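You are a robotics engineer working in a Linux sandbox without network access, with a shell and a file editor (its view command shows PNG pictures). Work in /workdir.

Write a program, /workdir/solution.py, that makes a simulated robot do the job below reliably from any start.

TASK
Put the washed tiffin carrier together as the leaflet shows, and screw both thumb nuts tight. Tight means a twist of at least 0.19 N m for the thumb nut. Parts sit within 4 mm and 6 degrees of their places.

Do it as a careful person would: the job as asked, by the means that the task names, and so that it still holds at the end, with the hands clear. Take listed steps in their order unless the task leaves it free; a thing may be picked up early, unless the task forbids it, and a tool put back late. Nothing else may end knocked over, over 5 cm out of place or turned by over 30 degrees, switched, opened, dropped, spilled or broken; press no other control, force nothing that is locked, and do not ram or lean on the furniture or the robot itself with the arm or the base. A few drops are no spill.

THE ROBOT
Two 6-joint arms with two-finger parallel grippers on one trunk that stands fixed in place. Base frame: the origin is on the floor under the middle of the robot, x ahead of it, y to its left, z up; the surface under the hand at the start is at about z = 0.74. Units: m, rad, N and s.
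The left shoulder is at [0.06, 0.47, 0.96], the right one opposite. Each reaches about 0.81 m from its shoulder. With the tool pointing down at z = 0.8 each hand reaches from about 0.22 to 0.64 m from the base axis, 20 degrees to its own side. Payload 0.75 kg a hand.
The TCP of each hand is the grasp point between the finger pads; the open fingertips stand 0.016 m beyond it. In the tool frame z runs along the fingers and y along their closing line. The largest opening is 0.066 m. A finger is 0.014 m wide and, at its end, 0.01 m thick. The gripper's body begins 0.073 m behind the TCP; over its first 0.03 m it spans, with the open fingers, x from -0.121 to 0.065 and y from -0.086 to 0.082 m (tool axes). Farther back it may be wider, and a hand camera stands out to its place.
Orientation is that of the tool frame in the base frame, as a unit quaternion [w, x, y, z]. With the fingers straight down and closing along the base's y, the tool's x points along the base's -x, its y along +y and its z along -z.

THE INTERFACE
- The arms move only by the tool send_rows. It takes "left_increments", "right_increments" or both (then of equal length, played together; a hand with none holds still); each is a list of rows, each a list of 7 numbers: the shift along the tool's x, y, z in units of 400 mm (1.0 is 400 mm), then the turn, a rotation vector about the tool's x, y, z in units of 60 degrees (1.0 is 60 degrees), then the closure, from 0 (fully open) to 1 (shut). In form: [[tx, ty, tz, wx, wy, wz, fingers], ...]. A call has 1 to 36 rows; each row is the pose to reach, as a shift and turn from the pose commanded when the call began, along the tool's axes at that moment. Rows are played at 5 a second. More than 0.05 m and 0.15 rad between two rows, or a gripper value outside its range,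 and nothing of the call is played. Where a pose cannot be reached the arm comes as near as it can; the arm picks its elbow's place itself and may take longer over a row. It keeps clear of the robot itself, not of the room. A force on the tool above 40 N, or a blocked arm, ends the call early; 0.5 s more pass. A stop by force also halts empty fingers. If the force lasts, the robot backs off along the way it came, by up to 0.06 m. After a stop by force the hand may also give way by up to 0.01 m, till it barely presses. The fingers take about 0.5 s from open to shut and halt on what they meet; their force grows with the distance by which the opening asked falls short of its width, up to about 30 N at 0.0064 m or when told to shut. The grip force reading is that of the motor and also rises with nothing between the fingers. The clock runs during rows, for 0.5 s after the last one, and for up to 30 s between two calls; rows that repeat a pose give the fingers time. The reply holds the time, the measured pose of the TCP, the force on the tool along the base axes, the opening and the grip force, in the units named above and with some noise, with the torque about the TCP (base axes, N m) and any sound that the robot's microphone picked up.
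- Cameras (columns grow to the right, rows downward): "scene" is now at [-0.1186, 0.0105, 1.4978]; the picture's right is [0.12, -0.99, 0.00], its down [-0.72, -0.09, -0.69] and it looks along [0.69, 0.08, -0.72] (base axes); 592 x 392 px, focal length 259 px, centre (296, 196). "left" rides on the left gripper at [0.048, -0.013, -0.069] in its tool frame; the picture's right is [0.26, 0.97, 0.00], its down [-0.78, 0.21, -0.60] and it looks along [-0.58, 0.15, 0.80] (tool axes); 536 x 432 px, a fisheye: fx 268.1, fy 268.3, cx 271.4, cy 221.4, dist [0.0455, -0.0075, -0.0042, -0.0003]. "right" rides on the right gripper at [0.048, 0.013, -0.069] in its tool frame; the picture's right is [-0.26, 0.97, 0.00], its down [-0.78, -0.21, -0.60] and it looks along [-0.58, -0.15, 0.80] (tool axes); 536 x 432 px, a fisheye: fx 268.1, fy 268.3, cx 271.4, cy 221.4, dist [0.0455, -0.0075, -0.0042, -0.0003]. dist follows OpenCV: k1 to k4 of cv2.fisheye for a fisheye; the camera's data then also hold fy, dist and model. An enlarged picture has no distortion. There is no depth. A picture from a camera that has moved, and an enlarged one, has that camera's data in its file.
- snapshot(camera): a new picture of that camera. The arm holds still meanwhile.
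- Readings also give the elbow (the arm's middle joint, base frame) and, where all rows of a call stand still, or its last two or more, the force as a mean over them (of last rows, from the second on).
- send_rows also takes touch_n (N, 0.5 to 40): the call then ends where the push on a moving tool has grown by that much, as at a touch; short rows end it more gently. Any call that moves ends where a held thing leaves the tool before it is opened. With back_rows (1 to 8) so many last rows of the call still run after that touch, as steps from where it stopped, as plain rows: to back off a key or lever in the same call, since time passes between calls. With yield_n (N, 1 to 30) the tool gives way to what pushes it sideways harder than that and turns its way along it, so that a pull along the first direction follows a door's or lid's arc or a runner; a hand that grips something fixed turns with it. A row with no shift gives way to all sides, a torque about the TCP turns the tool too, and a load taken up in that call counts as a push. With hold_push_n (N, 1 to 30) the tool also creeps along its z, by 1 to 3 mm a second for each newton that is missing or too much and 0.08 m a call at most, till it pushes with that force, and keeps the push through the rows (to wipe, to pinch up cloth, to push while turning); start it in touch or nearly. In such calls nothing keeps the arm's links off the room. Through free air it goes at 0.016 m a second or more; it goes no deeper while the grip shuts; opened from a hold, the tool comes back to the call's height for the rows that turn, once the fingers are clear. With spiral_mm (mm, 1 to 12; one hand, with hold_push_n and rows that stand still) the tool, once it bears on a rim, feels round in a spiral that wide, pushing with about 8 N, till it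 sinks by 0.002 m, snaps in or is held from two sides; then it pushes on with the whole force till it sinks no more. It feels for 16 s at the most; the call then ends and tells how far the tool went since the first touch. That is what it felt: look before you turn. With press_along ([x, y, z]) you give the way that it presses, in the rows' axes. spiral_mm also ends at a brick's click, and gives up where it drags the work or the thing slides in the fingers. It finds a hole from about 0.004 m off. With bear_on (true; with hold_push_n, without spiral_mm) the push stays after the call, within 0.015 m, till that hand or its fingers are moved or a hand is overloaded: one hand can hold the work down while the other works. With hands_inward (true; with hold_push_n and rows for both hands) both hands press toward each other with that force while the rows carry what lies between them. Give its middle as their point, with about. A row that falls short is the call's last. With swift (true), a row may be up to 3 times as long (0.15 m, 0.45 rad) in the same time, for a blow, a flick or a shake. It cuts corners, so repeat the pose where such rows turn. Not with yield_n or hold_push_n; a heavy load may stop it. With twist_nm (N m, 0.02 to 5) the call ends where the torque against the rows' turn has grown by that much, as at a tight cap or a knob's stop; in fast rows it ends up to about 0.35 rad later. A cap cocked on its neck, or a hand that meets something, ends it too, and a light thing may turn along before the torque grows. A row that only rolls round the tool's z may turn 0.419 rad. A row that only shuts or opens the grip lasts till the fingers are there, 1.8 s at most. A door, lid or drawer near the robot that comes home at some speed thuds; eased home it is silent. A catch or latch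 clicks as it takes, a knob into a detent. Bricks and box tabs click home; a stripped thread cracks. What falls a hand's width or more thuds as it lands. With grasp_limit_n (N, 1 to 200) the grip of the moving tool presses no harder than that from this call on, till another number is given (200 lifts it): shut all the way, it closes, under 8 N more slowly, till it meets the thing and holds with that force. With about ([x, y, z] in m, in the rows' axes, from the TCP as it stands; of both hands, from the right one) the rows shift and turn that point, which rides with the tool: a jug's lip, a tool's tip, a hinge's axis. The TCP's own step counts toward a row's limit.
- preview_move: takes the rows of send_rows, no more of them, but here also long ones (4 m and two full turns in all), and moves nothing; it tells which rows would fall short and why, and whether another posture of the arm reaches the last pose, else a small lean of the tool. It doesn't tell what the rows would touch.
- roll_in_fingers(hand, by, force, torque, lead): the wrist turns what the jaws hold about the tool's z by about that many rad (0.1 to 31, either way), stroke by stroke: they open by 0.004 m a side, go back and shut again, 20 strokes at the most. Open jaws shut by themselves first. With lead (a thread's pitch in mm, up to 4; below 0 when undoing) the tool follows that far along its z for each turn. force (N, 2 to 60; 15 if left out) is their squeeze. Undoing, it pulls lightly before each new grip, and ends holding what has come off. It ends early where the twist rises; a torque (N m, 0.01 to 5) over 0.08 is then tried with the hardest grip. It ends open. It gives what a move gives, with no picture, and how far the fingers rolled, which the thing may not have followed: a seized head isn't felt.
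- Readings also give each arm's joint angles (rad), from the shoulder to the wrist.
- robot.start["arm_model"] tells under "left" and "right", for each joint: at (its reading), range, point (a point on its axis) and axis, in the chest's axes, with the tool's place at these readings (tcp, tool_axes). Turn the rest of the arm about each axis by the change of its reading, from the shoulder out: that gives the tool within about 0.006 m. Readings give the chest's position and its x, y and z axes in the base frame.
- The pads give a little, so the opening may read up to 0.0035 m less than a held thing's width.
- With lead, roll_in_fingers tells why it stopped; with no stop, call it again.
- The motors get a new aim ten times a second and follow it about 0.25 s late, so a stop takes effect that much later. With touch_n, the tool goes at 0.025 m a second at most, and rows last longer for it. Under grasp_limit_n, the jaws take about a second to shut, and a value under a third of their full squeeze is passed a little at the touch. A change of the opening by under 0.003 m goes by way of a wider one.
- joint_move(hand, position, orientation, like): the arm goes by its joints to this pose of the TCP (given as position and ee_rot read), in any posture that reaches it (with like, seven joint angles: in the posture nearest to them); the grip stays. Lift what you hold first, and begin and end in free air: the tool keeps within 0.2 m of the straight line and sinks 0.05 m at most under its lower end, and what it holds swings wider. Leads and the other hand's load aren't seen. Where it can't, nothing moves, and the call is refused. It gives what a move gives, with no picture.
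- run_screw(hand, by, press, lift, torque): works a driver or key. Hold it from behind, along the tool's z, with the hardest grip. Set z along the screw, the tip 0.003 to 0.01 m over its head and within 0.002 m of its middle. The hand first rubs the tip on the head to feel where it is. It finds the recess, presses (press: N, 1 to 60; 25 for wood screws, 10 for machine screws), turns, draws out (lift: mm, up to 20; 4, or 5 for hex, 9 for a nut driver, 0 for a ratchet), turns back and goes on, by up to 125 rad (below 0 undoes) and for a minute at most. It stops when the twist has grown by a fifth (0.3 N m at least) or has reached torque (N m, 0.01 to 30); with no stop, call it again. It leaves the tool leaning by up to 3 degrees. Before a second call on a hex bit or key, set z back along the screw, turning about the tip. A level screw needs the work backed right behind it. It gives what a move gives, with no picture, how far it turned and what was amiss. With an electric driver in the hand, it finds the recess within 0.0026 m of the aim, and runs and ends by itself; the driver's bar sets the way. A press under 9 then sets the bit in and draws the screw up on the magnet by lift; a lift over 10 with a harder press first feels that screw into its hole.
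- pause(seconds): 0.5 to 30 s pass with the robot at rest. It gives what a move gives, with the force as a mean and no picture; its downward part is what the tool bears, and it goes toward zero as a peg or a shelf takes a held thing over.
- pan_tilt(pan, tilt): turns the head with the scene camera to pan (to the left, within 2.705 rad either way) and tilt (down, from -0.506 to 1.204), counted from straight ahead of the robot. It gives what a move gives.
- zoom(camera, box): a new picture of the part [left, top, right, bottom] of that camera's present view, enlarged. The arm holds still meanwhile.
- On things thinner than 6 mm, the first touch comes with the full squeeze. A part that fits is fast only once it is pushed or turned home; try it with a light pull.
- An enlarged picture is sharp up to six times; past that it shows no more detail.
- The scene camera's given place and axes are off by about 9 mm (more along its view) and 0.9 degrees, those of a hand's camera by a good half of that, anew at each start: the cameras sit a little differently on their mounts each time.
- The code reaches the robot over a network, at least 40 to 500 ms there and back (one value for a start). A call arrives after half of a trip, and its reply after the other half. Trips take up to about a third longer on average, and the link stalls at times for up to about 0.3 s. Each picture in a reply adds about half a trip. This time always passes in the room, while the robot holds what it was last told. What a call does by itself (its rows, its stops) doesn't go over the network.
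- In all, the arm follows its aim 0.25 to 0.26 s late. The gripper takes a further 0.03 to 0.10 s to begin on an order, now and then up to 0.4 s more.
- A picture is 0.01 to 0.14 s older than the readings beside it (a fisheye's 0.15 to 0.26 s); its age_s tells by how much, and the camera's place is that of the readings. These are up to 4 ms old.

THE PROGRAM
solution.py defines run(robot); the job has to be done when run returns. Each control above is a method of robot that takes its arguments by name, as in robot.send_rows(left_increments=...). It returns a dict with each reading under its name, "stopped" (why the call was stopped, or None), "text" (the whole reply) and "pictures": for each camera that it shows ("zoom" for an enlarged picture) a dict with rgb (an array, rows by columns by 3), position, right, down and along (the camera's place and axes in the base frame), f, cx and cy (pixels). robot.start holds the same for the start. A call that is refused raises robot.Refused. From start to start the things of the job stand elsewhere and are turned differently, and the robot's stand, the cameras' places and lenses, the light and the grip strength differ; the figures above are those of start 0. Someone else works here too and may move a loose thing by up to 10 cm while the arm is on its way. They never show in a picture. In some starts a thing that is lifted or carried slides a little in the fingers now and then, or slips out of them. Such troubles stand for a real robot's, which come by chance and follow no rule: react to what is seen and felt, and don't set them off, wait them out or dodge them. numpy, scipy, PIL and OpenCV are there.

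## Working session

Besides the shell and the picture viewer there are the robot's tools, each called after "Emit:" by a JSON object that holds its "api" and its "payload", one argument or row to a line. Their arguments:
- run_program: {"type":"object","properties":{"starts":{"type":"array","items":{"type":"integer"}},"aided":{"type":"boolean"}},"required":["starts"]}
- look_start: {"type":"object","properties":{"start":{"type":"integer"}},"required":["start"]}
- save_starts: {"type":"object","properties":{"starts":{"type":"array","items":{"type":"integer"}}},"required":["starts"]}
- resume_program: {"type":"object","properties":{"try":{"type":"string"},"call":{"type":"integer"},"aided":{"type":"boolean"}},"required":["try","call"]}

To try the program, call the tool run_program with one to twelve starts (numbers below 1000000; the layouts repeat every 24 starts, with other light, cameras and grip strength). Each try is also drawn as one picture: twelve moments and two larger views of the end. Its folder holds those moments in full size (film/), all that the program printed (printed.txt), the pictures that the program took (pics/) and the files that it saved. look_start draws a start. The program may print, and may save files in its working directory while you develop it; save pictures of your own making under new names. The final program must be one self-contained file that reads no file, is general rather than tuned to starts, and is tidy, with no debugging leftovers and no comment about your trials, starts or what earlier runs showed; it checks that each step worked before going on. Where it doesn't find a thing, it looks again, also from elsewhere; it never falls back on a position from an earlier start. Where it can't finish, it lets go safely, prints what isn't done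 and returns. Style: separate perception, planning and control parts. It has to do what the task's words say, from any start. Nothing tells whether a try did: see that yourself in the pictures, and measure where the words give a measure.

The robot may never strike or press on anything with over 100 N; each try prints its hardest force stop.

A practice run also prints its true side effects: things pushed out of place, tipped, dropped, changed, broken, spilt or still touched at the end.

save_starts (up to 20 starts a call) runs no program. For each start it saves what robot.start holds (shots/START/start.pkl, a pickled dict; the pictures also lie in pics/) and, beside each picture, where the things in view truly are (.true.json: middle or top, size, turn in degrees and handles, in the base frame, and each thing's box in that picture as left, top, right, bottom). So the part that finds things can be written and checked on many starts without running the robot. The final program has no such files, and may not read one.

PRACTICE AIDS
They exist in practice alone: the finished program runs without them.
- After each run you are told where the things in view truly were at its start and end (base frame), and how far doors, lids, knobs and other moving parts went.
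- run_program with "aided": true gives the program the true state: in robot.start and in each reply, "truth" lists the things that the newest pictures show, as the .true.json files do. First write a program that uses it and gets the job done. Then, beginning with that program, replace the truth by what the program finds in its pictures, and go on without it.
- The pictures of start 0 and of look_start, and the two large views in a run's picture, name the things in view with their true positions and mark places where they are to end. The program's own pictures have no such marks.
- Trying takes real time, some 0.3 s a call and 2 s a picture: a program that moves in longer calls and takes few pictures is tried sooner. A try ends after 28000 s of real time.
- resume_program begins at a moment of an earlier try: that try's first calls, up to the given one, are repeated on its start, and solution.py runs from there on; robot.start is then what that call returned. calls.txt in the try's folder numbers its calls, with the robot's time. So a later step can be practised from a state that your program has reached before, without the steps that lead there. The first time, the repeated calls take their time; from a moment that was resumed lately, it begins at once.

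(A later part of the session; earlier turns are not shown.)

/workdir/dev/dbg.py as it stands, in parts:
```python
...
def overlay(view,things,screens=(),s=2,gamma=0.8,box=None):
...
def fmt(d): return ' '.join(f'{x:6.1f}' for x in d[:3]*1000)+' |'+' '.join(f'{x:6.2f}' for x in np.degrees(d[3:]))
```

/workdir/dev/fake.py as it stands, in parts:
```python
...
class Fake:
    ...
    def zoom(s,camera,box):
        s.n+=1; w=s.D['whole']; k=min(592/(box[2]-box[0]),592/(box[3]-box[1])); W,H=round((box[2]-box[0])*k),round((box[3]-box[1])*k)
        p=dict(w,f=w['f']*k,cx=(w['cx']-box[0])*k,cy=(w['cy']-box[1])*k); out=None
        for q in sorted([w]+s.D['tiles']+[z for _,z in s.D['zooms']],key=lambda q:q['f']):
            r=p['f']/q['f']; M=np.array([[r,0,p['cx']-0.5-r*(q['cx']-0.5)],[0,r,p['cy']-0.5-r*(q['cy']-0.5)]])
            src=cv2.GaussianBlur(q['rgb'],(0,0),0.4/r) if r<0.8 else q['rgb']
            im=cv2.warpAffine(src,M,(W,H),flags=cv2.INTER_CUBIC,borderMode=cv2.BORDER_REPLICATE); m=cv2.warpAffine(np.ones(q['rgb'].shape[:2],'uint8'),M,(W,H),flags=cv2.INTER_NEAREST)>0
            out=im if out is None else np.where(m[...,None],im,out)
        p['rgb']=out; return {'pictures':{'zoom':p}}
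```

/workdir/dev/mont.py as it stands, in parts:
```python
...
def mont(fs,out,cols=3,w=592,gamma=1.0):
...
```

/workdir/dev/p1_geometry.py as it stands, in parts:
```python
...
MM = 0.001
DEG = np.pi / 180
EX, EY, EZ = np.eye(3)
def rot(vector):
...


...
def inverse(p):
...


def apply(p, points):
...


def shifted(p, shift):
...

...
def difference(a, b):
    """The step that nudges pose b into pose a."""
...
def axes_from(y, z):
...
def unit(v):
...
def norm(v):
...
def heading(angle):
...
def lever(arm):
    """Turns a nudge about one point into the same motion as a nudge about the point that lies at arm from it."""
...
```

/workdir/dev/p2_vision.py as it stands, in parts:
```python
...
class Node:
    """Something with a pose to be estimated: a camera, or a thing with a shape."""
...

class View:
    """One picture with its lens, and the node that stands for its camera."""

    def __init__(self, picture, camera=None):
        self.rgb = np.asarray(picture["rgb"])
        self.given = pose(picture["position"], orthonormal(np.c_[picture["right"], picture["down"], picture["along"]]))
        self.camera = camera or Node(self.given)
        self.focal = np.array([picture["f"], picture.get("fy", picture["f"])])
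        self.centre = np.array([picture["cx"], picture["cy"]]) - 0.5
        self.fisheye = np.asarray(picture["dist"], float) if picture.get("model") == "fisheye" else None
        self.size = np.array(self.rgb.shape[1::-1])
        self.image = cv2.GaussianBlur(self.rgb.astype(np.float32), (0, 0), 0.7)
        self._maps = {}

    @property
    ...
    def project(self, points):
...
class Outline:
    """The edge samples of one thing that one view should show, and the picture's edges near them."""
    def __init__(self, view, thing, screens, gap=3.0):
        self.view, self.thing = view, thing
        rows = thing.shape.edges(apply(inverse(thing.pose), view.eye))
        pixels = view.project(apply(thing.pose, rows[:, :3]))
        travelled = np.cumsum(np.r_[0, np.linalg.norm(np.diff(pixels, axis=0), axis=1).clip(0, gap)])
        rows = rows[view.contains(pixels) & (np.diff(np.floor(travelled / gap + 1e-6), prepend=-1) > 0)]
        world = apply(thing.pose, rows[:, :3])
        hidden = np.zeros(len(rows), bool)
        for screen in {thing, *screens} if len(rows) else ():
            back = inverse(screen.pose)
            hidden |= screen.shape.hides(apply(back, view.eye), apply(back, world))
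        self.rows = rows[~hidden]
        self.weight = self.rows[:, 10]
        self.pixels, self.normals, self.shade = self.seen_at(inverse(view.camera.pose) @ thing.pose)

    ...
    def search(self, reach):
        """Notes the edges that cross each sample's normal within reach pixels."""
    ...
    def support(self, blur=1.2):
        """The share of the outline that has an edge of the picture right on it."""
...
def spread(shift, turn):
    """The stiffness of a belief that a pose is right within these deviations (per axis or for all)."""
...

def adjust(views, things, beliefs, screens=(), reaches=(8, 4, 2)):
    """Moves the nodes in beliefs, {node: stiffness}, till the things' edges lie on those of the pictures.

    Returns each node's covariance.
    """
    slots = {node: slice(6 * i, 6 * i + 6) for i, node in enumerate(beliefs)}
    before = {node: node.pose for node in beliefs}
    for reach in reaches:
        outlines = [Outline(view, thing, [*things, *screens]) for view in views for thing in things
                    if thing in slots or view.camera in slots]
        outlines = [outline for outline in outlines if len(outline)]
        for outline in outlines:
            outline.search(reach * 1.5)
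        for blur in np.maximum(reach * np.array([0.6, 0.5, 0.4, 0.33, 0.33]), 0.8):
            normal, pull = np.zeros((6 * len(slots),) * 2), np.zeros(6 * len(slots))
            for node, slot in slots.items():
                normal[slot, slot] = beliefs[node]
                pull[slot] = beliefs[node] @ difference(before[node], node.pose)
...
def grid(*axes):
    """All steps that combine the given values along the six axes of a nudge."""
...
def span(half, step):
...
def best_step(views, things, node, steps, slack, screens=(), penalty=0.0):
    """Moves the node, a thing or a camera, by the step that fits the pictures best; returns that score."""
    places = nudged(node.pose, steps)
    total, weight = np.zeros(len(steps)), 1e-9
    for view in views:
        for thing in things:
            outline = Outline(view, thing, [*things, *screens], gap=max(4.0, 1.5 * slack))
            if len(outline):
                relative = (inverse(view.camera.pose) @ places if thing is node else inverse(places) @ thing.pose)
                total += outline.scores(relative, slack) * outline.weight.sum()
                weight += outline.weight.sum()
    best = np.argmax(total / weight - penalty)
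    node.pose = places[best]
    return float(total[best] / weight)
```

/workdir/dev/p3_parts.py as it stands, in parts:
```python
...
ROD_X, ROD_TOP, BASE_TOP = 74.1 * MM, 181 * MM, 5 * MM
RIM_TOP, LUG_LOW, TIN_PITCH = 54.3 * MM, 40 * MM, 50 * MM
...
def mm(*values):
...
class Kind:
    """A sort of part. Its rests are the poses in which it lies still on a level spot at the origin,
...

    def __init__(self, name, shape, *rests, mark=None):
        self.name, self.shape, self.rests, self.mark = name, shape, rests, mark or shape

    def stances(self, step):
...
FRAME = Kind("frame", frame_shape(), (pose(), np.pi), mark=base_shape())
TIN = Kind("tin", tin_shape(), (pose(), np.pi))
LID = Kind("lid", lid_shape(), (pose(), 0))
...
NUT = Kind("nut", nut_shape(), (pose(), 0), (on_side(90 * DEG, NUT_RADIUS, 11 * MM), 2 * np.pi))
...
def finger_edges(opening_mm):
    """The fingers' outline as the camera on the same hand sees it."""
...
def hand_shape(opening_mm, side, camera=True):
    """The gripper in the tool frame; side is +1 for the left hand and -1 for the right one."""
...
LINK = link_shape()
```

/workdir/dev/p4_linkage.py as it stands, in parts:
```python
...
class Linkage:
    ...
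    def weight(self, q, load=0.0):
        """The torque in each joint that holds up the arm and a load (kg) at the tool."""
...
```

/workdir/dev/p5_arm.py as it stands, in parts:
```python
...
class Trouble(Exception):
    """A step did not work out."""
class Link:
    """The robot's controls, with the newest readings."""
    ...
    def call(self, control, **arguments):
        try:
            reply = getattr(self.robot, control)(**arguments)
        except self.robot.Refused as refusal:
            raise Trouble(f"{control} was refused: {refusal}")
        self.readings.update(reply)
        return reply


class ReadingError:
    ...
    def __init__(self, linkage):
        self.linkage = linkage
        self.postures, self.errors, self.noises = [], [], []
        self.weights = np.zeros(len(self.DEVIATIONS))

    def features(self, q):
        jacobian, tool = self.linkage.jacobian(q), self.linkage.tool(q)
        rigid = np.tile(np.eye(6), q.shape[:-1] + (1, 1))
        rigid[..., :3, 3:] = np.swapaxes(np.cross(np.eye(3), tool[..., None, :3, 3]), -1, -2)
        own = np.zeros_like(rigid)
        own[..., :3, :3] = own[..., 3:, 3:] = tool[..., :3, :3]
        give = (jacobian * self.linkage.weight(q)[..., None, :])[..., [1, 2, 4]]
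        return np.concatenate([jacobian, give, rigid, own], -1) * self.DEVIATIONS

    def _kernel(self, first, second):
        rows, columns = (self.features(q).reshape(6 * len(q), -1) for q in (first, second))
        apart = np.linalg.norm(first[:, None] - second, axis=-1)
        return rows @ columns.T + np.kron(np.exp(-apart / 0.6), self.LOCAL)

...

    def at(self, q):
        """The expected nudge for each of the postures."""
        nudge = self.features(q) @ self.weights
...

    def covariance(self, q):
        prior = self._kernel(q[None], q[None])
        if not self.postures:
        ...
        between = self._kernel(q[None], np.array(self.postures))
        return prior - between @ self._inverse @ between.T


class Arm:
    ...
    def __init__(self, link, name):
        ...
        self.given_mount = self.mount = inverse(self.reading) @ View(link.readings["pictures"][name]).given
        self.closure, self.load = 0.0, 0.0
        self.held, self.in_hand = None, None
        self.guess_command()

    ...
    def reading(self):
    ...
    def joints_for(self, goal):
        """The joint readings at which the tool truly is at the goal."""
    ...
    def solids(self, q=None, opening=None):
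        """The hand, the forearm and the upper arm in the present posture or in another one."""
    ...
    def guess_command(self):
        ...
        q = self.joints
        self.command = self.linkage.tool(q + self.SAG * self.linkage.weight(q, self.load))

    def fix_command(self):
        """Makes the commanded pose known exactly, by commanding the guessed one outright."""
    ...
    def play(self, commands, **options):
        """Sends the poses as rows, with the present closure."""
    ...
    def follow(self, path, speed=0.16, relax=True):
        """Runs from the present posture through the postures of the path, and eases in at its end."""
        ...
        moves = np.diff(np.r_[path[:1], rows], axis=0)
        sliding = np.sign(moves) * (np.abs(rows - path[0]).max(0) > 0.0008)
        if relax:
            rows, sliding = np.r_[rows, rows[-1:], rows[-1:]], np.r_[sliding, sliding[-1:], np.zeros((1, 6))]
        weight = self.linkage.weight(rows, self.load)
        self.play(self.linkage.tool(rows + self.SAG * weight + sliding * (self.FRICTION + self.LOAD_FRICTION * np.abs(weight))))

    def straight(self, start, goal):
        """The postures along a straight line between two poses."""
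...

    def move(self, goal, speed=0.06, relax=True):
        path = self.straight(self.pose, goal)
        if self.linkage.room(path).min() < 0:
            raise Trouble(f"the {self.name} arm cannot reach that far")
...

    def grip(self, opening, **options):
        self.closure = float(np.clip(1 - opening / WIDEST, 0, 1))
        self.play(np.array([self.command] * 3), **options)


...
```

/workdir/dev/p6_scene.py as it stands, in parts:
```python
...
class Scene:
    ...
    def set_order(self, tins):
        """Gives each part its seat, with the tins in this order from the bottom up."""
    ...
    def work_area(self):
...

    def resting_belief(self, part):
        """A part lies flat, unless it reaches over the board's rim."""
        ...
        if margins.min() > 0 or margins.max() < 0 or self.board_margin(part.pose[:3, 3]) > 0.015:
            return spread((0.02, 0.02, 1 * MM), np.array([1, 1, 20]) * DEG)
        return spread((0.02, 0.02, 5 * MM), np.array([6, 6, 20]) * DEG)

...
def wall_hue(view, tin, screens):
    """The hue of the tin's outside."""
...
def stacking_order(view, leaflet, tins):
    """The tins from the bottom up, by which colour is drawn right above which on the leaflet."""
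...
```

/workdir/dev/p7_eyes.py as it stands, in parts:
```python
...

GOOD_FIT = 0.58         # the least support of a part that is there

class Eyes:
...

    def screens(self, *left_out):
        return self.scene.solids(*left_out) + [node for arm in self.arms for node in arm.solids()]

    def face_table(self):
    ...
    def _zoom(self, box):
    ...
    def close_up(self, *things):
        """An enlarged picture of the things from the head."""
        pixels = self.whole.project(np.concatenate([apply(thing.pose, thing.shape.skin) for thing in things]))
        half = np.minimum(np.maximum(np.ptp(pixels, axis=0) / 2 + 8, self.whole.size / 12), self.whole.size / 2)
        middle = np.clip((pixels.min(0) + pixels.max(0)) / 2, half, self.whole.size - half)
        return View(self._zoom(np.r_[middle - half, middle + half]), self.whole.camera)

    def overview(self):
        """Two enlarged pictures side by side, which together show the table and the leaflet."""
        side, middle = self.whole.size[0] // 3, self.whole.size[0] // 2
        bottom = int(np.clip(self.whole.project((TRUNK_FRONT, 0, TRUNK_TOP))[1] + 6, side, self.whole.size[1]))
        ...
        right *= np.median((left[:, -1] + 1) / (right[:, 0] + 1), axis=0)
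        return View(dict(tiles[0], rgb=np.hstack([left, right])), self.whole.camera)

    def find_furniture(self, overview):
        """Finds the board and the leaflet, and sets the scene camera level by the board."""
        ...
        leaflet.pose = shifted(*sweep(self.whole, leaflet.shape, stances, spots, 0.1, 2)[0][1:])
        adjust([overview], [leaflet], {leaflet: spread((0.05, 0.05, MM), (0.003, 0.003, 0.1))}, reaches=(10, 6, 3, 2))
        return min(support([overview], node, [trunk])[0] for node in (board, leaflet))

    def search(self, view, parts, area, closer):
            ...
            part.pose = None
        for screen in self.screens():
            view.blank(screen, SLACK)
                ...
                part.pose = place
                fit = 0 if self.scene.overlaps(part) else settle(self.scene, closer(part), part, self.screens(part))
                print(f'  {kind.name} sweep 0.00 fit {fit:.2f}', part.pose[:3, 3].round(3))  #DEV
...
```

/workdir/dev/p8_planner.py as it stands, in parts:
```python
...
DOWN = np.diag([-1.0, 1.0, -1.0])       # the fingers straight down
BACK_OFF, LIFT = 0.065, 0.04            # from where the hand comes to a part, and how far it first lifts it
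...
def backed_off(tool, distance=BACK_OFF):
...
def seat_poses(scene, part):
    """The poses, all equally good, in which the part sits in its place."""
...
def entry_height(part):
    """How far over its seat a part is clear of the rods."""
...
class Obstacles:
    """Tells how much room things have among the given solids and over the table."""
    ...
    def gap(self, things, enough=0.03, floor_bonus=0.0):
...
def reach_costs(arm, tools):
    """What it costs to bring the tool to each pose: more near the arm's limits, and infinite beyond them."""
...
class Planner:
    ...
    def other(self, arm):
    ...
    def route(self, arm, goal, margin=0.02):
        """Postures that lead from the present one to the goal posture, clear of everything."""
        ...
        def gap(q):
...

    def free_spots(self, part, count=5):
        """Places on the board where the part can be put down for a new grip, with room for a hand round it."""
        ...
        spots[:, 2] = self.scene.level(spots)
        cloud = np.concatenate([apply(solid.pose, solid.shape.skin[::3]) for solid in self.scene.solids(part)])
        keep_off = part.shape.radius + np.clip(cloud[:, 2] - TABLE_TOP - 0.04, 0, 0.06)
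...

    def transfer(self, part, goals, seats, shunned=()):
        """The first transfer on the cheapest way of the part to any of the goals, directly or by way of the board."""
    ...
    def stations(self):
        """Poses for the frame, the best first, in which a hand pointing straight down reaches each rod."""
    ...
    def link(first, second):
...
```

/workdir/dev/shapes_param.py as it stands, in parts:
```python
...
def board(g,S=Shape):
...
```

```bash
cd /workdir/dev; python3 - <<'E'
s=open('p2_vision.py').read()
s=s.replace('''class View:
''','''class Rider:
    """A shape that moves with a node."""

    def __init__(self, carrier, offset, shape):
        self.carrier, self.offset, self.shape = carrier, offset, shape

    @property
    def pose(self):
        return self.carrier.pose @ self.offset


class View:
''',1)
s=s.replace('''def adjust(views, things, beliefs, screens=(), reaches=(8, 4, 2)):
    """Moves the nodes in beliefs, {node: stiffness}, till the things' edges lie on those of the pictures.

    Returns each node's covariance.
    """
    slots = {node: slice(6 * i, 6 * i + 6) for i, node in enumerate(beliefs)}
    before = {node: node.pose for node in beliefs}
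    for reach in reaches:
        outlines = [Outline(view, thing, [*things, *screens]) for view in views for thing in things
''','''def adjust(views, things, beliefs, screens=(), reaches=(8, 4, 2), before=None):
    """Moves the nodes in beliefs, {node: stiffness}, till the things' edges lie on those of the pictures.

    The beliefs are about the present poses, or about those given in before. Returns each node's covariance.
    """
    slots = {node: slice(6 * i, 6 * i + 6) for i, node in enumerate(beliefs)}
    before = {node: (before or {}).get(node, node.pose) for node in beliefs}
    for reach in reaches:
        outlines = [Outline(view, thing, [*things, *screens]) for view in views for thing in things
''')
s=s.replace("        for screen in {thing, *screens} if len(rows) else ():","        for screen in {thing, *screens, *view.screens} if len(rows) else ():")
s=s.replace("        self._maps = {}\n","        self.screens = []       # what hides things in this picture alone\n        self._maps = {}\n",1)
s=s.replace("gap=max(4.0, 1.5 * slack))","gap=max(6.0, 2.5 * slack))")
s+='''

def likeliest_step(views, things, node, covariance, screens=()):
    """Moves the node to the best of many poses drawn from its belief, first coarsely and then finely."""
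    start, root = node.pose, np.linalg.cholesky(covariance)
    draws = np.r_[np.zeros((1, 6)), np.random.default_rng(0).normal(size=(1200, 6))] @ root.T
    for width, slack in ((1.4, 6), (0.4, 3)):
        off = np.linalg.solve(root, (difference(node.pose, start) + width * draws).T)
        best_step(views, things, node, width * draws, slack, screens, penalty=0.002 * (off ** 2).sum(0))
'''
open('p2_vision.py','w').write(s)

s=open('p5_arm.py').read()
s=s.replace('''        self.postures, self.errors, self.noises = [], [], []
''','''        self.postures, self.rows, self.errors, self.noises = [], [], [], []
        self.load = 0.0
''')
s=s.replace("self.linkage.weight(q)[..., None, :]","self.linkage.weight(q, self.load)[..., None, :]")
old=s[s.index("    def _kernel(self"):s.index("    def at(self, q):")]
new='''    def _local(self, postures):
        return np.kron(np.exp(-np.linalg.norm(postures[:, None] - self.postures, axis=-1) / 0.6), self.LOCAL)

    def learn(self, q, error, noise):
        self.postures.append(q), self.rows.extend(self.features(q)), self.errors.extend(error), self.noises.append(noise)
        rows = np.array(self.rows)
        self._inverse = np.linalg.inv(rows @ rows.T + self._local(np.array(self.postures)) + block_diag(*self.noises))
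        self._pulls = self._inverse @ self.errors
        self.weights = rows.T @ self._pulls

'''
s=s.replace(old,new)
old=s[s.index("        prior = self._kernel(q[None], q[None])"):s.index("        return prior - between")]
new='''        rows = self.features(q)
        prior = rows @ rows.T + self.LOCAL
        if not self.postures:
            return prior
        between = rows @ np.array(self.rows).T + self._local(q[None])
'''
s=s.replace(old,new)
s=s.replace("        self.closure, self.load = 0.0, 0.0\n","        self.closure = 0.0\n")
s=s.replace("self.linkage.weight(q, self.load))\n\n    def fix","self.linkage.weight(q, self.error.load))\n\n    def fix").replace("self.linkage.weight(rows, self.load)","self.linkage.weight(rows, self.error.load)")
s=s.replace('''    def move(self, goal, speed=0.06, relax=True):
        path = self.straight(self.pose, goal)
''','''    def move(self, *goals, speed=0.06, relax=True):
        path = np.concatenate([self.straight(*leg) for leg in zip((self.pose,) + goals, goals)])
''')
s=s.replace('''        self.play(np.array([self.command] * 3), **options)
''','''        self.play(np.array([self.command] * 2), **options)

    def hold(self, part):
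        """Notes that the hand now carries the part, or nothing."""
        self.error.load = part.kind.mass if part else 0.0
        self.held, self.in_hand = part, part and inverse(self.pose) @ part.pose
''')
s=s.replace('''        sliding = np.sign(moves) * (np.abs(rows - path[0]).max(0) > 0.0008)''','''        sliding = np.sign(moves) * (np.abs(rows - path[0]).max(0) > 0.0008)''')
open('p5_arm.py','w').write(s)

s=open('p3_parts.py').read()
s=s.replace('''    def __init__(self, name, shape, *rests, mark=None):
        self.name, self.shape, self.rests, self.mark = name, shape, rests, mark or shape
''','''    def __init__(self, name, mass, shape, *rests, mark=None):
        self.name, self.mass, self.shape, self.rests, self.mark = name, mass, shape, rests, mark or shape
''')
for k,m in (('frame',0.15),('tin',0.12),('lid',0.06),('handle',0.06),('nut',0.01)): s=s.replace(f'Kind("{k}", ',f'Kind("{k}", {m}, ')
open('p3_parts.py','w').write(s)

s=open('p7_eyes.py').read()
s=s.replace('''    def screens(self, *left_out):
        return self.scene.solids(*left_out) + [node for arm in self.arms for node in arm.solids()]
''','''    def _with_arms(self, view, *left_out):
        view.screens += [node for arm in self.arms if arm not in left_out for node in arm.solids()]
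        return view
''')
s=s.replace("        return View(self._zoom(np.r_[middle - half, middle + half]), self.whole.camera)","        return self._with_arms(View(self._zoom(np.r_[middle - half, middle + half]), self.whole.camera))")
s=s.replace("        return View(dict(tiles[0], rgb=np.hstack([left, right])), self.whole.camera)","        return self._with_arms(View(dict(tiles[0], rgb=np.hstack([left, right])), self.whole.camera))")
s=s.replace("for screen in self.screens():","for screen in self.scene.solids() + view.screens:").replace("self.screens()","self.scene.solids()").replace("self.screens(part)","self.scene.solids(part)")
s+='''
    def hand_view(self, arm, box=None):
        """A picture from the hand, with its camera placed as the arm believes."""
        reply = (self.link.call("snapshot", camera=arm.name) if box is None else
                 self.link.call("zoom", camera=arm.name, box=[float(edge) for edge in box]))
        view = View(reply["pictures"][arm.name if box is None else "zoom"], Node(arm.pose @ arm.mount))
        own_hand = hand_shape(round(arm.opening / MM), arm.side, camera=False)
        view.screens.append(Rider(view.camera, inverse(arm.mount), own_hand))
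        return self._with_arms(view, arm)

    def find_mount(self, arm):
        """Finds where the hand's camera sits, from how it sees the fingers."""
        view = View(self.link.call("snapshot", camera=arm.name)["pictures"][arm.name], Node(arm.given_mount))
        fingers = Node(pose(), finger_edges(round(arm.opening / MM, 1)))
        best_step([view], [fingers], view.camera, grid(span(0.012, 0.002), span(0.012, 0.002), span(0.015, 0.003), 0, 0, 0), 3)
        adjust([view], [fingers], {view.camera: spread(0.005, 0.5 * DEG)}, reaches=(6, 3, 2), before={view.camera: arm.given_mount})
        arm.mount = view.camera.pose
        DEV.show(view, [fingers], [], 'mount')  #DEV
        DEV.log('mount', arm.name, DEV.fmt(difference(arm.mount, arm.given_mount)), support([view], fingers, [])[0])  #DEV
        return support([view], fingers, [])[0]

    def observe(self, arms, focus=(), head=False):
        """Fits the hands' cameras and the parts in focus to new pictures, and teaches the arms where they are.

        The parts in focus are left placed just as the first hand sees them. Returns how well each of them fits.
        """
        scene, carried = self.scene, [arm.held for arm in self.arms if arm.held]
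        views = [self.hand_view(arm) for arm in arms] + ([self.close_up(*focus)] if head else [])
        standing = [scene.board] + scene.solids(scene.trunk, *carried)
        before = {node: node.pose for node in standing + carried + [view.camera for view in views]}
        beliefs = {node: spread(mm(2, 2, 1), np.array([0.4, 0.4, 1]) * DEG) for node in standing}
        beliefs.update({part: scene.resting_belief(part, 5 * MM) for part in focus if part not in carried})
        for arm, view in zip(arms, views):
            to_camera = lever(view.eye - arm.pose[:3, 3])
            covariance = to_camera @ (2 * arm.error.covariance(arm.joints)) @ to_camera.T
            view.screens += [Rider(view.camera, inverse(arm.mount) @ arm.in_hand, arm.held.shape)] if arm.held else []
            likeliest_step([view], standing, view.camera, covariance, [scene.trunk])
            view.screens = view.screens[:len(view.screens) - bool(arm.held)]
            beliefs[view.camera] = np.linalg.inv(covariance)
        for part in carried:
            beliefs[part] = spread(4 * MM, 5 * DEG)
            likeliest_step(views, [part], part, np.linalg.inv(beliefs[part]), scene.solids(part))
        covariances = adjust(views, standing + carried, beliefs, [scene.trunk], (6, 3, 2), before)
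        fits = [support(views, part, scene.solids(part))[0] for part in focus]
        for view in views: DEV.show(view, standing + carried, [scene.trunk], 'obs')  #DEV
        for arm, view in zip(arms, views):
            seen = [support([view], node, scene.solids(node)) for node in standing]
            borne_out = sum(fit * count for fit, count in seen)
            tool = view.camera.pose @ inverse(arm.mount)
            DEV.log('obs', arm.name, 'surprise', DEV.fmt(difference(tool, arm.pose)), 'fit %.2f of %d' % (borne_out / (1 + sum(c for _, c in seen)), sum(c for _, c in seen)), np.round(fits, 2))  #DEV
            if borne_out > 0.45 * sum(count for _, count in seen) + 20:
                to_tool = lever(tool[:3, 3] - view.eye)
                noise = to_tool @ covariances[view.camera] @ to_tool.T + np.linalg.inv(spread(0.5 * MM, 0.15 * DEG))
                arm.error.learn(arm.joints, difference(tool, arm.reading), noise)
        as_seen = arms[0].pose @ arms[0].mount @ inverse(views[0].camera.pose) if not carried else pose()
        for node in standing:
            node.pose = as_seen @ node.pose if node in focus and fits[focus.index(node)] > GOOD_FIT else before[node]
        for arm in self.arms:
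            arm.hold(arm.held)
        scene.follow_frame()
        return fits
'''
s=s.replace("GOOD_FIT = 0.58 ","import devtools as DEV  #DEV\nGOOD_FIT = 0.58 ")
open('p7_eyes.py','w').write(s)

s=open('p6_scene.py').read()
s=s.replace('''    def resting_belief(self, part):''','''    def follow_frame(self):
        """Puts the seated parts where the frame now stands."""
        for part in self.parts:
            if part.seated:
                part.pose = self.frame.pose @ part.seat

    def resting_belief(self, part, shift=0.02):''').replace("spread((0.02, 0.02, 1 * MM), np","spread((shift, shift, 1 * MM), np").replace("spread((0.02, 0.02, 5 * MM), np","spread((shift, shift, 5 * MM), np")
open('p6_scene.py','w').write(s)
E
cat > devtools.py <<'E'
import os,cv2,numpy as np,time,pickle
from dbg import overlay,fmt
N=[0]; LINK=[None]; SHOW=[True]
def log(*a):
    L=LINK[0]; t=L.readings.get('time_s',0) if L else 0
    with open('log.txt','a') as f: print('%6.1f #%d'%(t,getattr(L,'calls',0)),*a,file=f)
def show(view,things,screens,tag):
    if not SHOW[0]: return
    N[0]+=1; os.makedirs('ov',exist_ok=True)
    cv2.imwrite(f'ov/{N[0]:03d}_{tag}.jpg',overlay(view,things,screens,s=2 if view.size[0]<700 else 1),[1,88]); log('   picture',N[0])
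def truth(name):
    L=LINK[0]
    for t in L.readings.get('truth',[]) or []:
        if name in t['name']: log('   truth',t['name'],t['centre'],t.get('yaw'),t.get('tilt'),t.get('foot_top_z'))
E
cat > p9_job.py <<'E'
from p8_planner import *  #DEV

# ======================================================================================
# Control 2: the steps of the job. Each one checks its result and raises Trouble if it failed.
# ======================================================================================


class Job:
    def __init__(self, robot):
        self.link, self.scene = Link(robot), Scene()
        DEV.LINK[0] = self.link  #DEV
        self.arms = [Arm(self.link, name) for name in ("left", "right")]
        self.eyes, self.planner = Eyes(self.link, self.scene, self.arms), Planner(self.scene, self.arms)

    def travel(self, arm, tool):
        arm.follow(self.planner.route(arm, arm.joints_for(tool)))

    def park(self, arm):
        if norm(arm.pose[:3, 3] - parking(arm)[:3, 3]) > 0.04:
            self.travel(arm, parking(arm))

    def prepare(self):
        eyes, scene = self.eyes, self.scene
        for arm in self.arms:
            arm.fix_command()
            eyes.find_mount(arm)
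            raised = pose(np.r_[arm.reading[:2, 3], parking(arm)[2, 3]], DOWN)
            arm.follow(arm.joints_for(np.array([raised, parking(arm)])))
        eyes.face_table()
        overview = eyes.overview()
        eyes.find_furniture(overview)
        eyes.search(overview, scene.parts, scene.work_area(), lambda part: [eyes.close_up(part)])
        DEV.show(overview, [scene.board] + scene.solids(scene.trunk), [scene.trunk], 'survey')  #DEV
        for tin in scene.tins:
            tin.hue = wall_hue(overview, tin, scene.solids(tin))
        scene.set_order(stacking_order(eyes.close_up(scene.leaflet), scene.leaflet, scene.tins))
        DEV.log('hues', [round(t.hue / DEG) for t in scene.tins])  #DEV
        for arm in self.arms:
            for x, y, turn in ((0.33, 0.3, -30), (0.36, 0.14, -80)):
                self.travel(arm, pose((x, arm.side * y, 1.01), rot(EZ * arm.side * turn * DEG) @ DOWN))
                eyes.observe([arm])
            self.park(arm)

    def take(self, part, transfer):
        arm, grasp = transfer.arm, transfer.grasp
        self.park(self.planner.other(arm))
        arm.grip(transfer.opening)
        self.travel(arm, backed_off(part.pose @ grasp))
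        for _ in range(3):
            if self.eyes.observe([arm], [part])[0] < GOOD_FIT:
                raise Trouble(f"the {part.name} is not where it was")
            if norm(difference(backed_off(part.pose @ grasp), arm.pose)[:3]) < 0.008:
                break
            arm.move(backed_off(part.pose @ grasp))
        arm.move(backed_off(part.pose @ grasp, 0.035), part.pose @ grasp)
        DEV.log('at grasp', DEV.fmt(difference(arm.pose, part.pose @ grasp)))  #DEV
        arm.grip(0)
        DEV.log('gripped', arm.opening, self.link.readings[arm.name + '_finger_force'], DEV.fmt(difference(arm.pose, part.pose @ grasp)))  #DEV
        arm.hold(part)
        goal = shifted(arm.pose, EZ * (LIFT if part.kind is not FRAME else 0.012))
        arm.move(goal)
        DEV.log('lifted', arm.opening, DEV.fmt(difference(arm.pose, goal)))  #DEV
        fit = self.eyes.observe([arm], [part], head=True)[0]
        DEV.log('in hand', DEV.fmt(difference(arm.in_hand, inverse(grasp)))); DEV.truth(part.name)  #DEV
        if fit < GOOD_FIT:
            raise Trouble(f"the {part.name} did not come with the hand")

    def release(self, arm, opening):
        arm.grip(opening)
        arm.hold(None)
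        arm.move(backed_off(arm.pose))

    def put_down(self, part, transfer):
        arm = transfer.arm
        tool = lambda height: shifted(transfer.goal, EZ * height) @ inverse(arm.in_hand)
        if part.kind is FRAME:
            arm.move(tool(0.012))
        else:
            self.travel(arm, tool(LIFT))
        arm.move(tool(-0.002), speed=0.04)
        part.pose = transfer.goal
        self.release(arm, transfer.opening)

    def put_on(self, part, transfer):
        arm, scene, frame = transfer.arm, self.scene, self.scene.frame
        seat = inverse(frame.pose) @ transfer.goal
        tool = lambda height: frame.pose @ shifted(seat, EZ * height) @ inverse(arm.in_hand)
        self.travel(arm, tool(entry_height(part)))
        watcher = self.planner.other(arm)
        self.travel(watcher, self.planner.watching_pose(watcher))
        self.eyes.observe([arm, watcher], [part, frame], head=True)
        tips = ROD_TOP - seat[2, 3] - (LUG_LOW if part.kind is TIN else 0) if part.kind is not LID else 0.012
        for _ in range(5):
            arm.move(tool(tips + 0.02), tool(tips + 0.005), speed=0.04)
            DEV.log('hover read', DEV.fmt(difference(arm.pose, tool(tips + 0.005))))  #DEV
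            self.eyes.observe([arm, watcher], [part, frame], head=True)
            off = inverse(frame.pose @ seat) @ part.pose
            holes = np.outer((1, -1), EX * ROD_X * (part.kind is not NUT)) + EZ * (LUG_LOW if part.kind is TIN else 0)
            miss = np.linalg.norm((apply(off, holes) - holes)[:, :2], axis=1).max()
            DEV.log('hover seen', DEV.fmt(difference(off, pose(EZ * (tips + 0.005)))), 'miss %.1f' % (miss * 1000))  #DEV
            if miss < 1.2 * MM:
                break
        if part.kind is NUT:
            return tool
        arm.move(tool(tips - 0.012), speed=0.03)
        DEV.log('entered read', DEV.fmt(difference(arm.pose, tool(tips - 0.012))))  #DEV
        self.eyes.observe([arm, watcher], [part, frame], head=True)
        DEV.log('entered seen', DEV.fmt(difference(inverse(frame.pose @ seat) @ part.pose, pose(EZ * (tips - 0.012)))))  #DEV
        arm.move(tool(-0.004), speed=0.05)
        DEV.log('down read', DEV.fmt(difference(arm.pose, tool(0))))  #DEV
        self.release(arm, min(transfer.opening, arm.opening + 0.018))
        fits = self.eyes.observe([arm, watcher], [part, frame], head=True)
        DEV.log('seated', DEV.fmt(difference(inverse(frame.pose @ seat) @ part.pose, pose())), fits); DEV.truth(part.name); DEV.truth('frame')  #DEV
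        part.seated = True


def parking(arm):
    return pose((0.33, 0.62 * arm.side, 1.03), DOWN)


def run(robot):
    job = Job(robot); scene = job.scene
    job.prepare()
    station = next(job.planner.stations())
    if norm(difference(station, scene.frame.pose)) > 0:
        t = job.planner.transfer(scene.frame, station[None], False)
        job.take(scene.frame, t); job.put_down(scene.frame, t)
        job.eyes.observe([t.arm], [scene.frame], head=True); DEV.truth('frame')
    for part in [*scene.tins, scene.lid, scene.handle]:
        DEV.log('=====', part.name)
        for _ in range(3):
            t = job.planner.transfer(part, seat_poses(scene, part), True)
            job.take(part, t)
            if t.seats:
                job.put_on(part, t); break
            job.put_down(part, t)
    for arm in job.arms: job.park(arm)
    import pickle; pickle.dump(DEV.state(job), open('state.pkl', 'wb'))
E
python3 - <<'E'
s=open('/workdir/dev/p8_planner.py').read()
s=s.replace('''    def free_spots(self''','''    def watching_pose(self, arm):
        """A pose from which the idle hand's camera looks at the rods' tops from its own side."""
        target = self.scene.frame.pose[:3, 3] + EZ * (ROD_TOP - 0.02)
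        poses, costs = [], []
        for bearing, rise, distance, dip in grid(np.arange(50, 131, 10) * DEG, (20 * DEG, 30 * DEG), (0.27, 0.31),
                                                 np.array([10, 25, 40]) * DEG, 0, 0)[:, :4]:
            outward = heading(arm.side * bearing)
            eye = target + distance * (outward * np.cos(rise) + EZ * np.sin(rise))
            rotation = axes_from(np.cross(outward, EZ), -EZ * np.cos(dip) - outward * np.sin(dip))
            poses.append(pose(eye - rotation @ arm.mount[:3, 3], rotation))
            off_axis = np.arccos((rotation @ arm.mount[:3, 2]) @ unit(target - eye))
            costs.append(2 * off_axis ** 2 + 3 * distance + 0.6 * abs(outward @ self.scene.frame.pose[:3, 0]) + 0.1 * outward[0] * -1)
        obstacles = Obstacles(self.scene, self.scene.solids() + self.other(arm).solids())
        costs = costs + reach_costs(arm, np.array(poses))
        for k in np.argsort(costs)[:np.isfinite(costs).sum()]:
            if obstacles.gap(arm.solids(arm.joints_for(poses[k])), 0.05) > 0.045:
                return poses[k]
        raise Trouble(f"the {arm.name} hand finds no place to watch from")

    def free_spots(self''')
open('/workdir/dev/p8_planner.py','w').write(s)
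s=open('/workdir/dev/p5_arm.py').read()
s=s.replace("        self.readings.update(reply)\n","        self.readings.update(reply)\n        self.calls = getattr(self, 'calls', 0) + 1  #DEV\n")
open('/workdir/dev/p5_arm.py','w').write(s)
open('/workdir/dev/devtools.py','a').write('''def state(job):
    S=job.scene
    return dict(parts=[{k:v for k,v in vars(p).items() if k not in('kind','shape')} for p in S.parts],order=[S.parts.index(t) for t in S.tins],board=S.board.pose,leaflet=S.leaflet.pose,whole=job.eyes.whole,
        arms=[{k:(S.parts.index(v) if k=='held' and v else v) for k,v in vars(a).items() if k!='link'} for a in job.arms],calls=job.link.calls,readings={k:v for k,v in job.link.readings.items() if k in('arm_model','chest position','pictures')})
def checkpoint(job):
    job.eyes.whole._maps={}
    pickle.dump(state(job),open(f'state{job.link.calls}.pkl','wb')); log('checkpoint',job.link.calls)
def restore(job,st):
    S=job.scene; S.board.pose=st['board']; S.leaflet.pose=st['leaflet']; job.eyes.whole=st['whole']; job.link.calls=st['calls']
    for p,d in zip(S.parts,st['parts']): vars(p).update(d)
    S.tins=[S.parts[i] for i in st['order']]
    for a,d in zip(job.arms,st['arms']):
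        vars(a).update(d)
        if d['held'] is not None: a.held=S.parts[d['held']]
''')
s=open('/workdir/dev/p9_job.py').read()
s=s.replace("        DEV.log('=====', part.name)\n","        DEV.log('=====', part.name); DEV.checkpoint(job)\n").replace("    import pickle; pickle.dump(DEV.state(job), open('state.pkl', 'wb'))\n","    DEV.checkpoint(job)\n")
open('/workdir/dev/p9_job.py','w').write(s)
E
cat > /workdir/solution.py <<'E'
import sys,os; os.environ['OMP_NUM_THREADS']=os.environ['OPENBLAS_NUM_THREADS']='1'; sys.path.insert(0,'/workdir/dev')
from p9_job import *
E
python3 -c "import p9_job"
```

```text
(no output)
```

Emit:
{"api": "run_program", "payload": {
  "starts": [0],
  "aided": true
}}

```text
start 0: the program crashed; ended at 52 s after 22 calls; force stops 0; side effects: none; picture: runs/014_start0/film.png
truly, at the start (base frame, m): carrier frame middle [0.379, 0.065, 0.841], turned -90.0 degrees; food tin middle [0.56, -0.151, 0.777], turned 89.0 degrees; food tin middle [0.264, 0.29, 0.777], turned -68.0 degrees; food tin middle [0.539, 0.342, 0.777], turned 63.0 degrees; tin lid middle [0.274, -0.193, 0.766], turned 95.0 degrees; carrying handle middle [0.524, 0.065, 0.786], turned -87.0 degrees; thumb nut middle [0.248, -0.093, 0.758], turned 86.0 degrees; thumb nut middle [0.22, 0.145, 0.758], turned -110.0 degrees; brown draining board middle [0.399, 0.065, 0.745], turned -90.0 degrees; tiffin carrier leaflet middle [0.767, 0.111, 0.873], turned -87.0 degrees
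truly, at the end (base frame, m): carrier frame middle [0.379, 0.065, 0.841], turned -90.0 degrees; food tin middle [0.56, -0.151, 0.777], turned 89.0 degrees; food tin middle [0.264, 0.29, 0.777], turned -68.0 degrees; food tin middle [0.539, 0.342, 0.777], turned 63.0 degrees; tin lid middle [0.274, -0.193, 0.766], turned 95.0 degrees; carrying handle middle [0.524, 0.065, 0.786], turned -87.0 degrees; thumb nut middle [0.248, -0.093, 0.758], turned 86.0 degrees; thumb nut middle [0.22, 0.145, 0.758], turned -110.0 degrees
   likely tin [(0.73, 2), (0.78, 1), (0.61, 1), (0.38, 1), (0.49, 4), (0.54, 2)]
  tin sweep 0.00 fit 0.80 [0.244 0.279 0.748]
  tin sweep 0.00 fit 0.78 [0.513 0.329 0.748]
  tin sweep 0.00 fit 0.81 [ 0.543 -0.159  0.743]
   likely lid [(0.47, 0), (0.48, 1), (0.41, 1), (0.47, 0)]
  lid sweep 0.00 fit 0.35 [0.355 0.056 0.75 ]
  lid sweep 0.00 fit 0.06 [ 0.219 -0.392  0.74 ]
  lid sweep 0.00 fit 0.36 [ 0.223 -0.1    0.75 ]
   likely frame [(0.83, 1), (0.48, 0)]
  frame sweep 0.00 fit 0.80 [0.36  0.056 0.748]
   likely handle [(0.79, 91), (0.84, 1), (0.81, 78), (0.64, 91), (0.77, 12)]
  handle sweep 0.00 fit 0.81 [0.502 0.056 0.749]
   likely nut [(0.8, 0), (0.63, 90), (0.59, 0), (0.0, 90), (0.6, 90), (0.63, 90)]
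  nut sweep 0.00 fit 0.69 [ 0.23  -0.102  0.75 ]
  nut sweep 0.00 fit 0.00 [ 0.235 -0.107  0.763]
  nut sweep 0.00 fit 0.06 [ 0.563 -0.297  0.753]
  nut sweep 0.00 fit 0.05 [ 0.682 -0.317  0.753]
votes 0 0
Traceback (most recent call last):
  File "/workdir/dev/p9_job.py", line 123, in run
    job.prepare()
    ~~~~~~~~~~~^^
  File "/workdir/dev/p9_job.py", line 36, in prepare
    scene.set_order(stacking_order(eyes.close_up(scene.leaflet), scene.leaflet, scene.tins))
    ~~~~~~~~~~~~~~~^^^^^^^^^^^^^^^^^^^^^^^^^^^^^^^^^^^^^^^^^^^^^^^^^^^^^^^^^^^^^^^^^^^^^^^^^
  File "/workdir/dev/p6_scene.py", line 41, in set_order
    for layer, part in enumerate([*tins, self.lid]):
                                 ^^^^^^^^^^^^^^^^^
TypeError: Value after * must be an iterable, not NoneType
```

```bash
cd /workdir/runs/014_start0; cat log.txt; ls ov pics | head -40; cd /workdir/dev; python3 -c "
from mont import *
import glob
mont(sorted(glob.glob('../runs/014_start0/ov/*'))[2:]+sorted(glob.glob('../runs/014_start0/pics/*zoom.png'))[-1:],'/workdir/tmp/m.png',2,900)"
```

```text
   0.9 #2    picture 1
   0.9 #2 mount left    3.8   -4.9   -0.4 |  0.28  -0.12   0.21 0.8563150276125154
   7.6 #5    picture 2
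   7.6 #5 mount right    2.0    0.7    7.0 |  0.04   0.23  -0.00 0.8547270933127012
  15.4 #21    picture 3
ov:
001_mount.jpg
002_mount.jpg
003_survey.jpg

pics:
000_left.json
000_left.png
000_right.json
000_right.png
000_scene.json
000_scene.png
002_left.json
002_left.png
006_right.json
006_right.png
010_scene.json
010_scene.png
011_zoom.json
011_zoom.png
012_zoom.json
012_zoom.png
013_zoom.json
013_zoom.png
014_zoom.json
014_zoom.png
016_zoom.json
016_zoom.png
017_zoom.json
017_zoom.png
018_zoom.json
018_zoom.png
019_zoom.json
019_zoom.png
020_zoom.json
020_zoom.png
022_zoom.json
022_zoom.png
024_zoom.json
024_zoom.png
```

View /workdir/tmp/m.png

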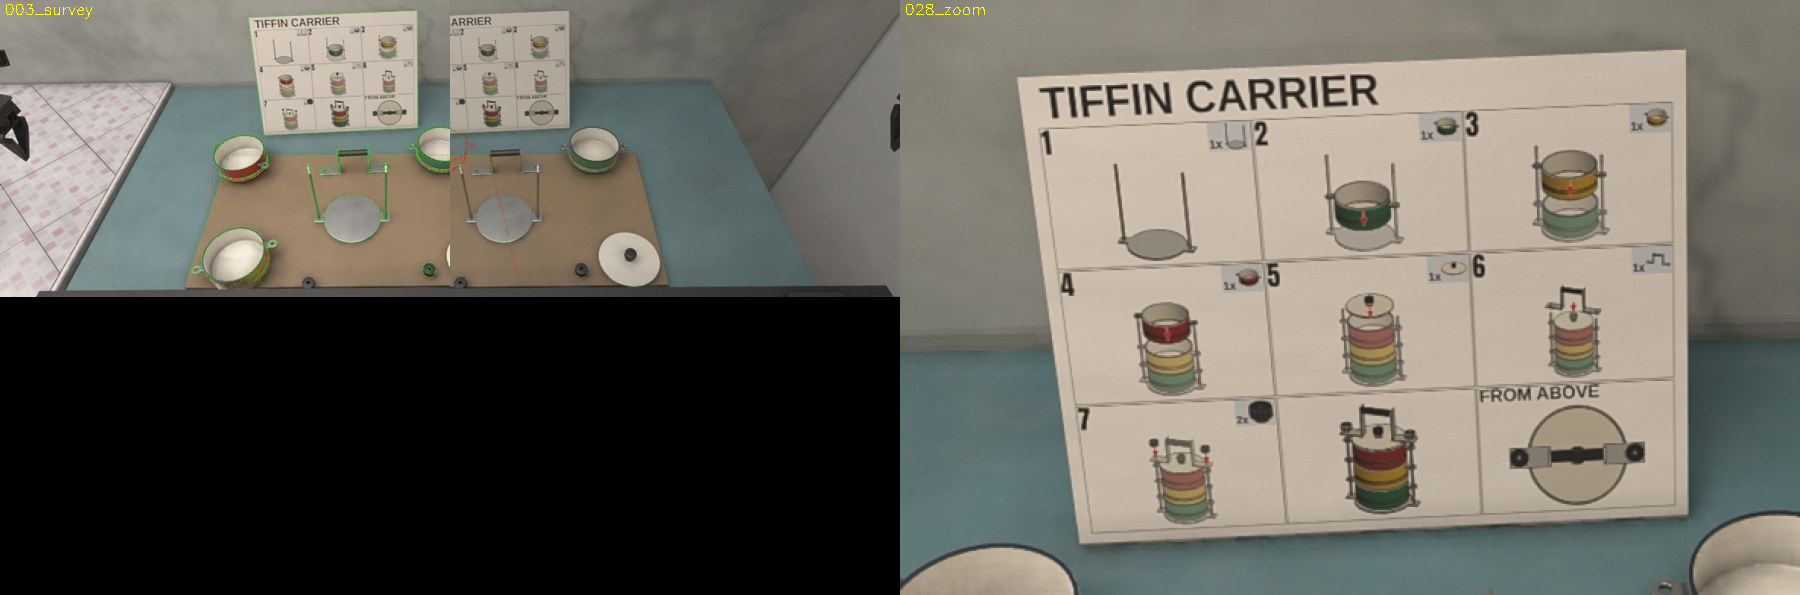

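```bash
cd /workdir/dev; python3 - <<'E'
s=open('p7_eyes.py').read()
old=s[s.index("        side, middle = self.whole.size[0] // 3"):s.index("    def find_furniture")]
new='''        width, height = self.whole.size / 3
        bottom = np.clip(self.whole.project((TRUNK_FRONT, 0, TRUNK_TOP))[1] + 4, height, 3 * height)
        boxes = [np.array([left, bottom - height, left + width, bottom]) for left in (0.5 * width, 1.5 * width)]
        tiles = [self._zoom(box) for box in boxes]
        gains = [self.whole.rgb[top:low, left:right].mean((0, 1)) / tile["rgb"].mean((0, 1))
                 for tile, (left, top, right, low) in zip(tiles, np.round(boxes).astype(int))]
        joined = np.hstack([tile["rgb"] * gain for tile, gain in zip(tiles, gains)])
        return self._with_arms(View(dict(tiles[0], rgb=joined), self.whole.camera))

'''
s=s.replace(old,new).replace("which together show the table and the leaflet","which together show the table")
s=s.replace('''        adjust([overview], [leaflet], {leaflet: spread((0.05, 0.05, MM), (0.003, 0.003, 0.1))}, reaches=(10, 6, 3, 2))
        return min(support([overview], node, [trunk])[0] for node in (board, leaflet))''','''        adjust([self.whole], [leaflet], {leaflet: spread((0.05, 0.05, MM), (0.003, 0.003, 0.1))}, reaches=(5, 3, 2))
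        return min(support([overview], board, [trunk])[0], support([self.whole], leaflet, [])[0])''')
s=s.replace("half = np.minimum(np.maximum(np.ptp(pixels, axis=0) / 2 + 8, self.whole.size / 12), self.whole.size / 2)","half = self.whole.size / 2 * np.clip(((np.ptp(pixels, axis=0) + 14) / self.whole.size).max(), 1 / 6, 1)")
open('p7_eyes.py','w').write(s)
s=open('fake.py').read()
s=s.replace("k=min(592/(box[2]-box[0]),592/(box[3]-box[1]))","k=min(592/(box[2]-box[0]),392/(box[3]-box[1]))")
open('fake.py','w').write(s)
E
python3 -c "import p9_job"
```

```text
(no output)
```

Emit:
{"api": "run_program", "payload": {
  "starts": [0],
  "aided": true
}}

```text
start 0: the program crashed; ended at 49 s after 19 calls; force stops 0; side effects: none; picture: runs/015_start0/film.png
truly, at the start (base frame, m): carrier frame middle [0.379, 0.065, 0.841], turned -90.0 degrees; food tin middle [0.56, -0.151, 0.777], turned 89.0 degrees; food tin middle [0.264, 0.29, 0.777], turned -68.0 degrees; food tin middle [0.539, 0.342, 0.777], turned 63.0 degrees; tin lid middle [0.274, -0.193, 0.766], turned 95.0 degrees; carrying handle middle [0.524, 0.065, 0.786], turned -87.0 degrees; thumb nut middle [0.248, -0.093, 0.758], turned 86.0 degrees; thumb nut middle [0.22, 0.145, 0.758], turned -110.0 degrees; brown draining board middle [0.399, 0.065, 0.745], turned -90.0 degrees; tiffin carrier leaflet middle [0.767, 0.111, 0.873], turned -87.0 degrees
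truly, at the end (base frame, m): carrier frame middle [0.379, 0.065, 0.841], turned -90.0 degrees; food tin middle [0.56, -0.151, 0.777], turned 89.0 degrees; food tin middle [0.264, 0.29, 0.777], turned -68.0 degrees; food tin middle [0.539, 0.342, 0.777], turned 63.0 degrees; tin lid middle [0.274, -0.193, 0.766], turned 95.0 degrees; carrying handle middle [0.524, 0.065, 0.786], turned -87.0 degrees; thumb nut middle [0.248, -0.093, 0.758], turned 86.0 degrees; thumb nut middle [0.22, 0.145, 0.758], turned -110.0 degrees
   likely tin [(0.82, 0), (0.81, 0), (0.77, 0), (0.56, 1), (0.65, 2)]
  tin sweep 0.00 fit 0.82 [0.535 0.339 0.751]
  tin sweep 0.00 fit 0.81 [ 0.556 -0.156  0.751]
  tin sweep 0.00 fit 0.81 [0.259 0.286 0.751]
   likely lid [(0.8, 1)]
  lid sweep 0.00 fit 0.82 [ 0.27  -0.199  0.75 ]
   likely frame [(0.83, 0), (0.0, 0)]
  frame sweep 0.00 fit 0.83 [0.375 0.061 0.751]
   likely handle [(0.8, 93), (0.83, 0), (0.18, 90), (0.61, 86), (0.82, 0)]
  handle sweep 0.00 fit 0.83 [0.521 0.061 0.751]
   likely nut [(0.74, 0), (0.82, 3), (0.65, 78), (0.64, 91)]
  nut sweep 0.00 fit 0.76 [0.215 0.141 0.749]
  nut sweep 0.00 fit 0.69 [ 0.243 -0.098  0.75 ]
votes 0 0
Traceback (most recent call last):
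  File "/workdir/dev/p9_job.py", line 123, in run
    job.prepare()
    ~~~~~~~~~~~^^
  File "/workdir/dev/p9_job.py", line 36, in prepare
    scene.set_order(stacking_order(eyes.close_up(scene.leaflet), scene.leaflet, scene.tins))
    ~~~~~~~~~~~~~~~^^^^^^^^^^^^^^^^^^^^^^^^^^^^^^^^^^^^^^^^^^^^^^^^^^^^^^^^^^^^^^^^^^^^^^^^^
  File "/workdir/dev/p6_scene.py", line 41, in set_order
    for layer, part in enumerate([*tins, self.lid]):
                                 ^^^^^^^^^^^^^^^^^
TypeError: Value after * must be an iterable, not NoneType
```

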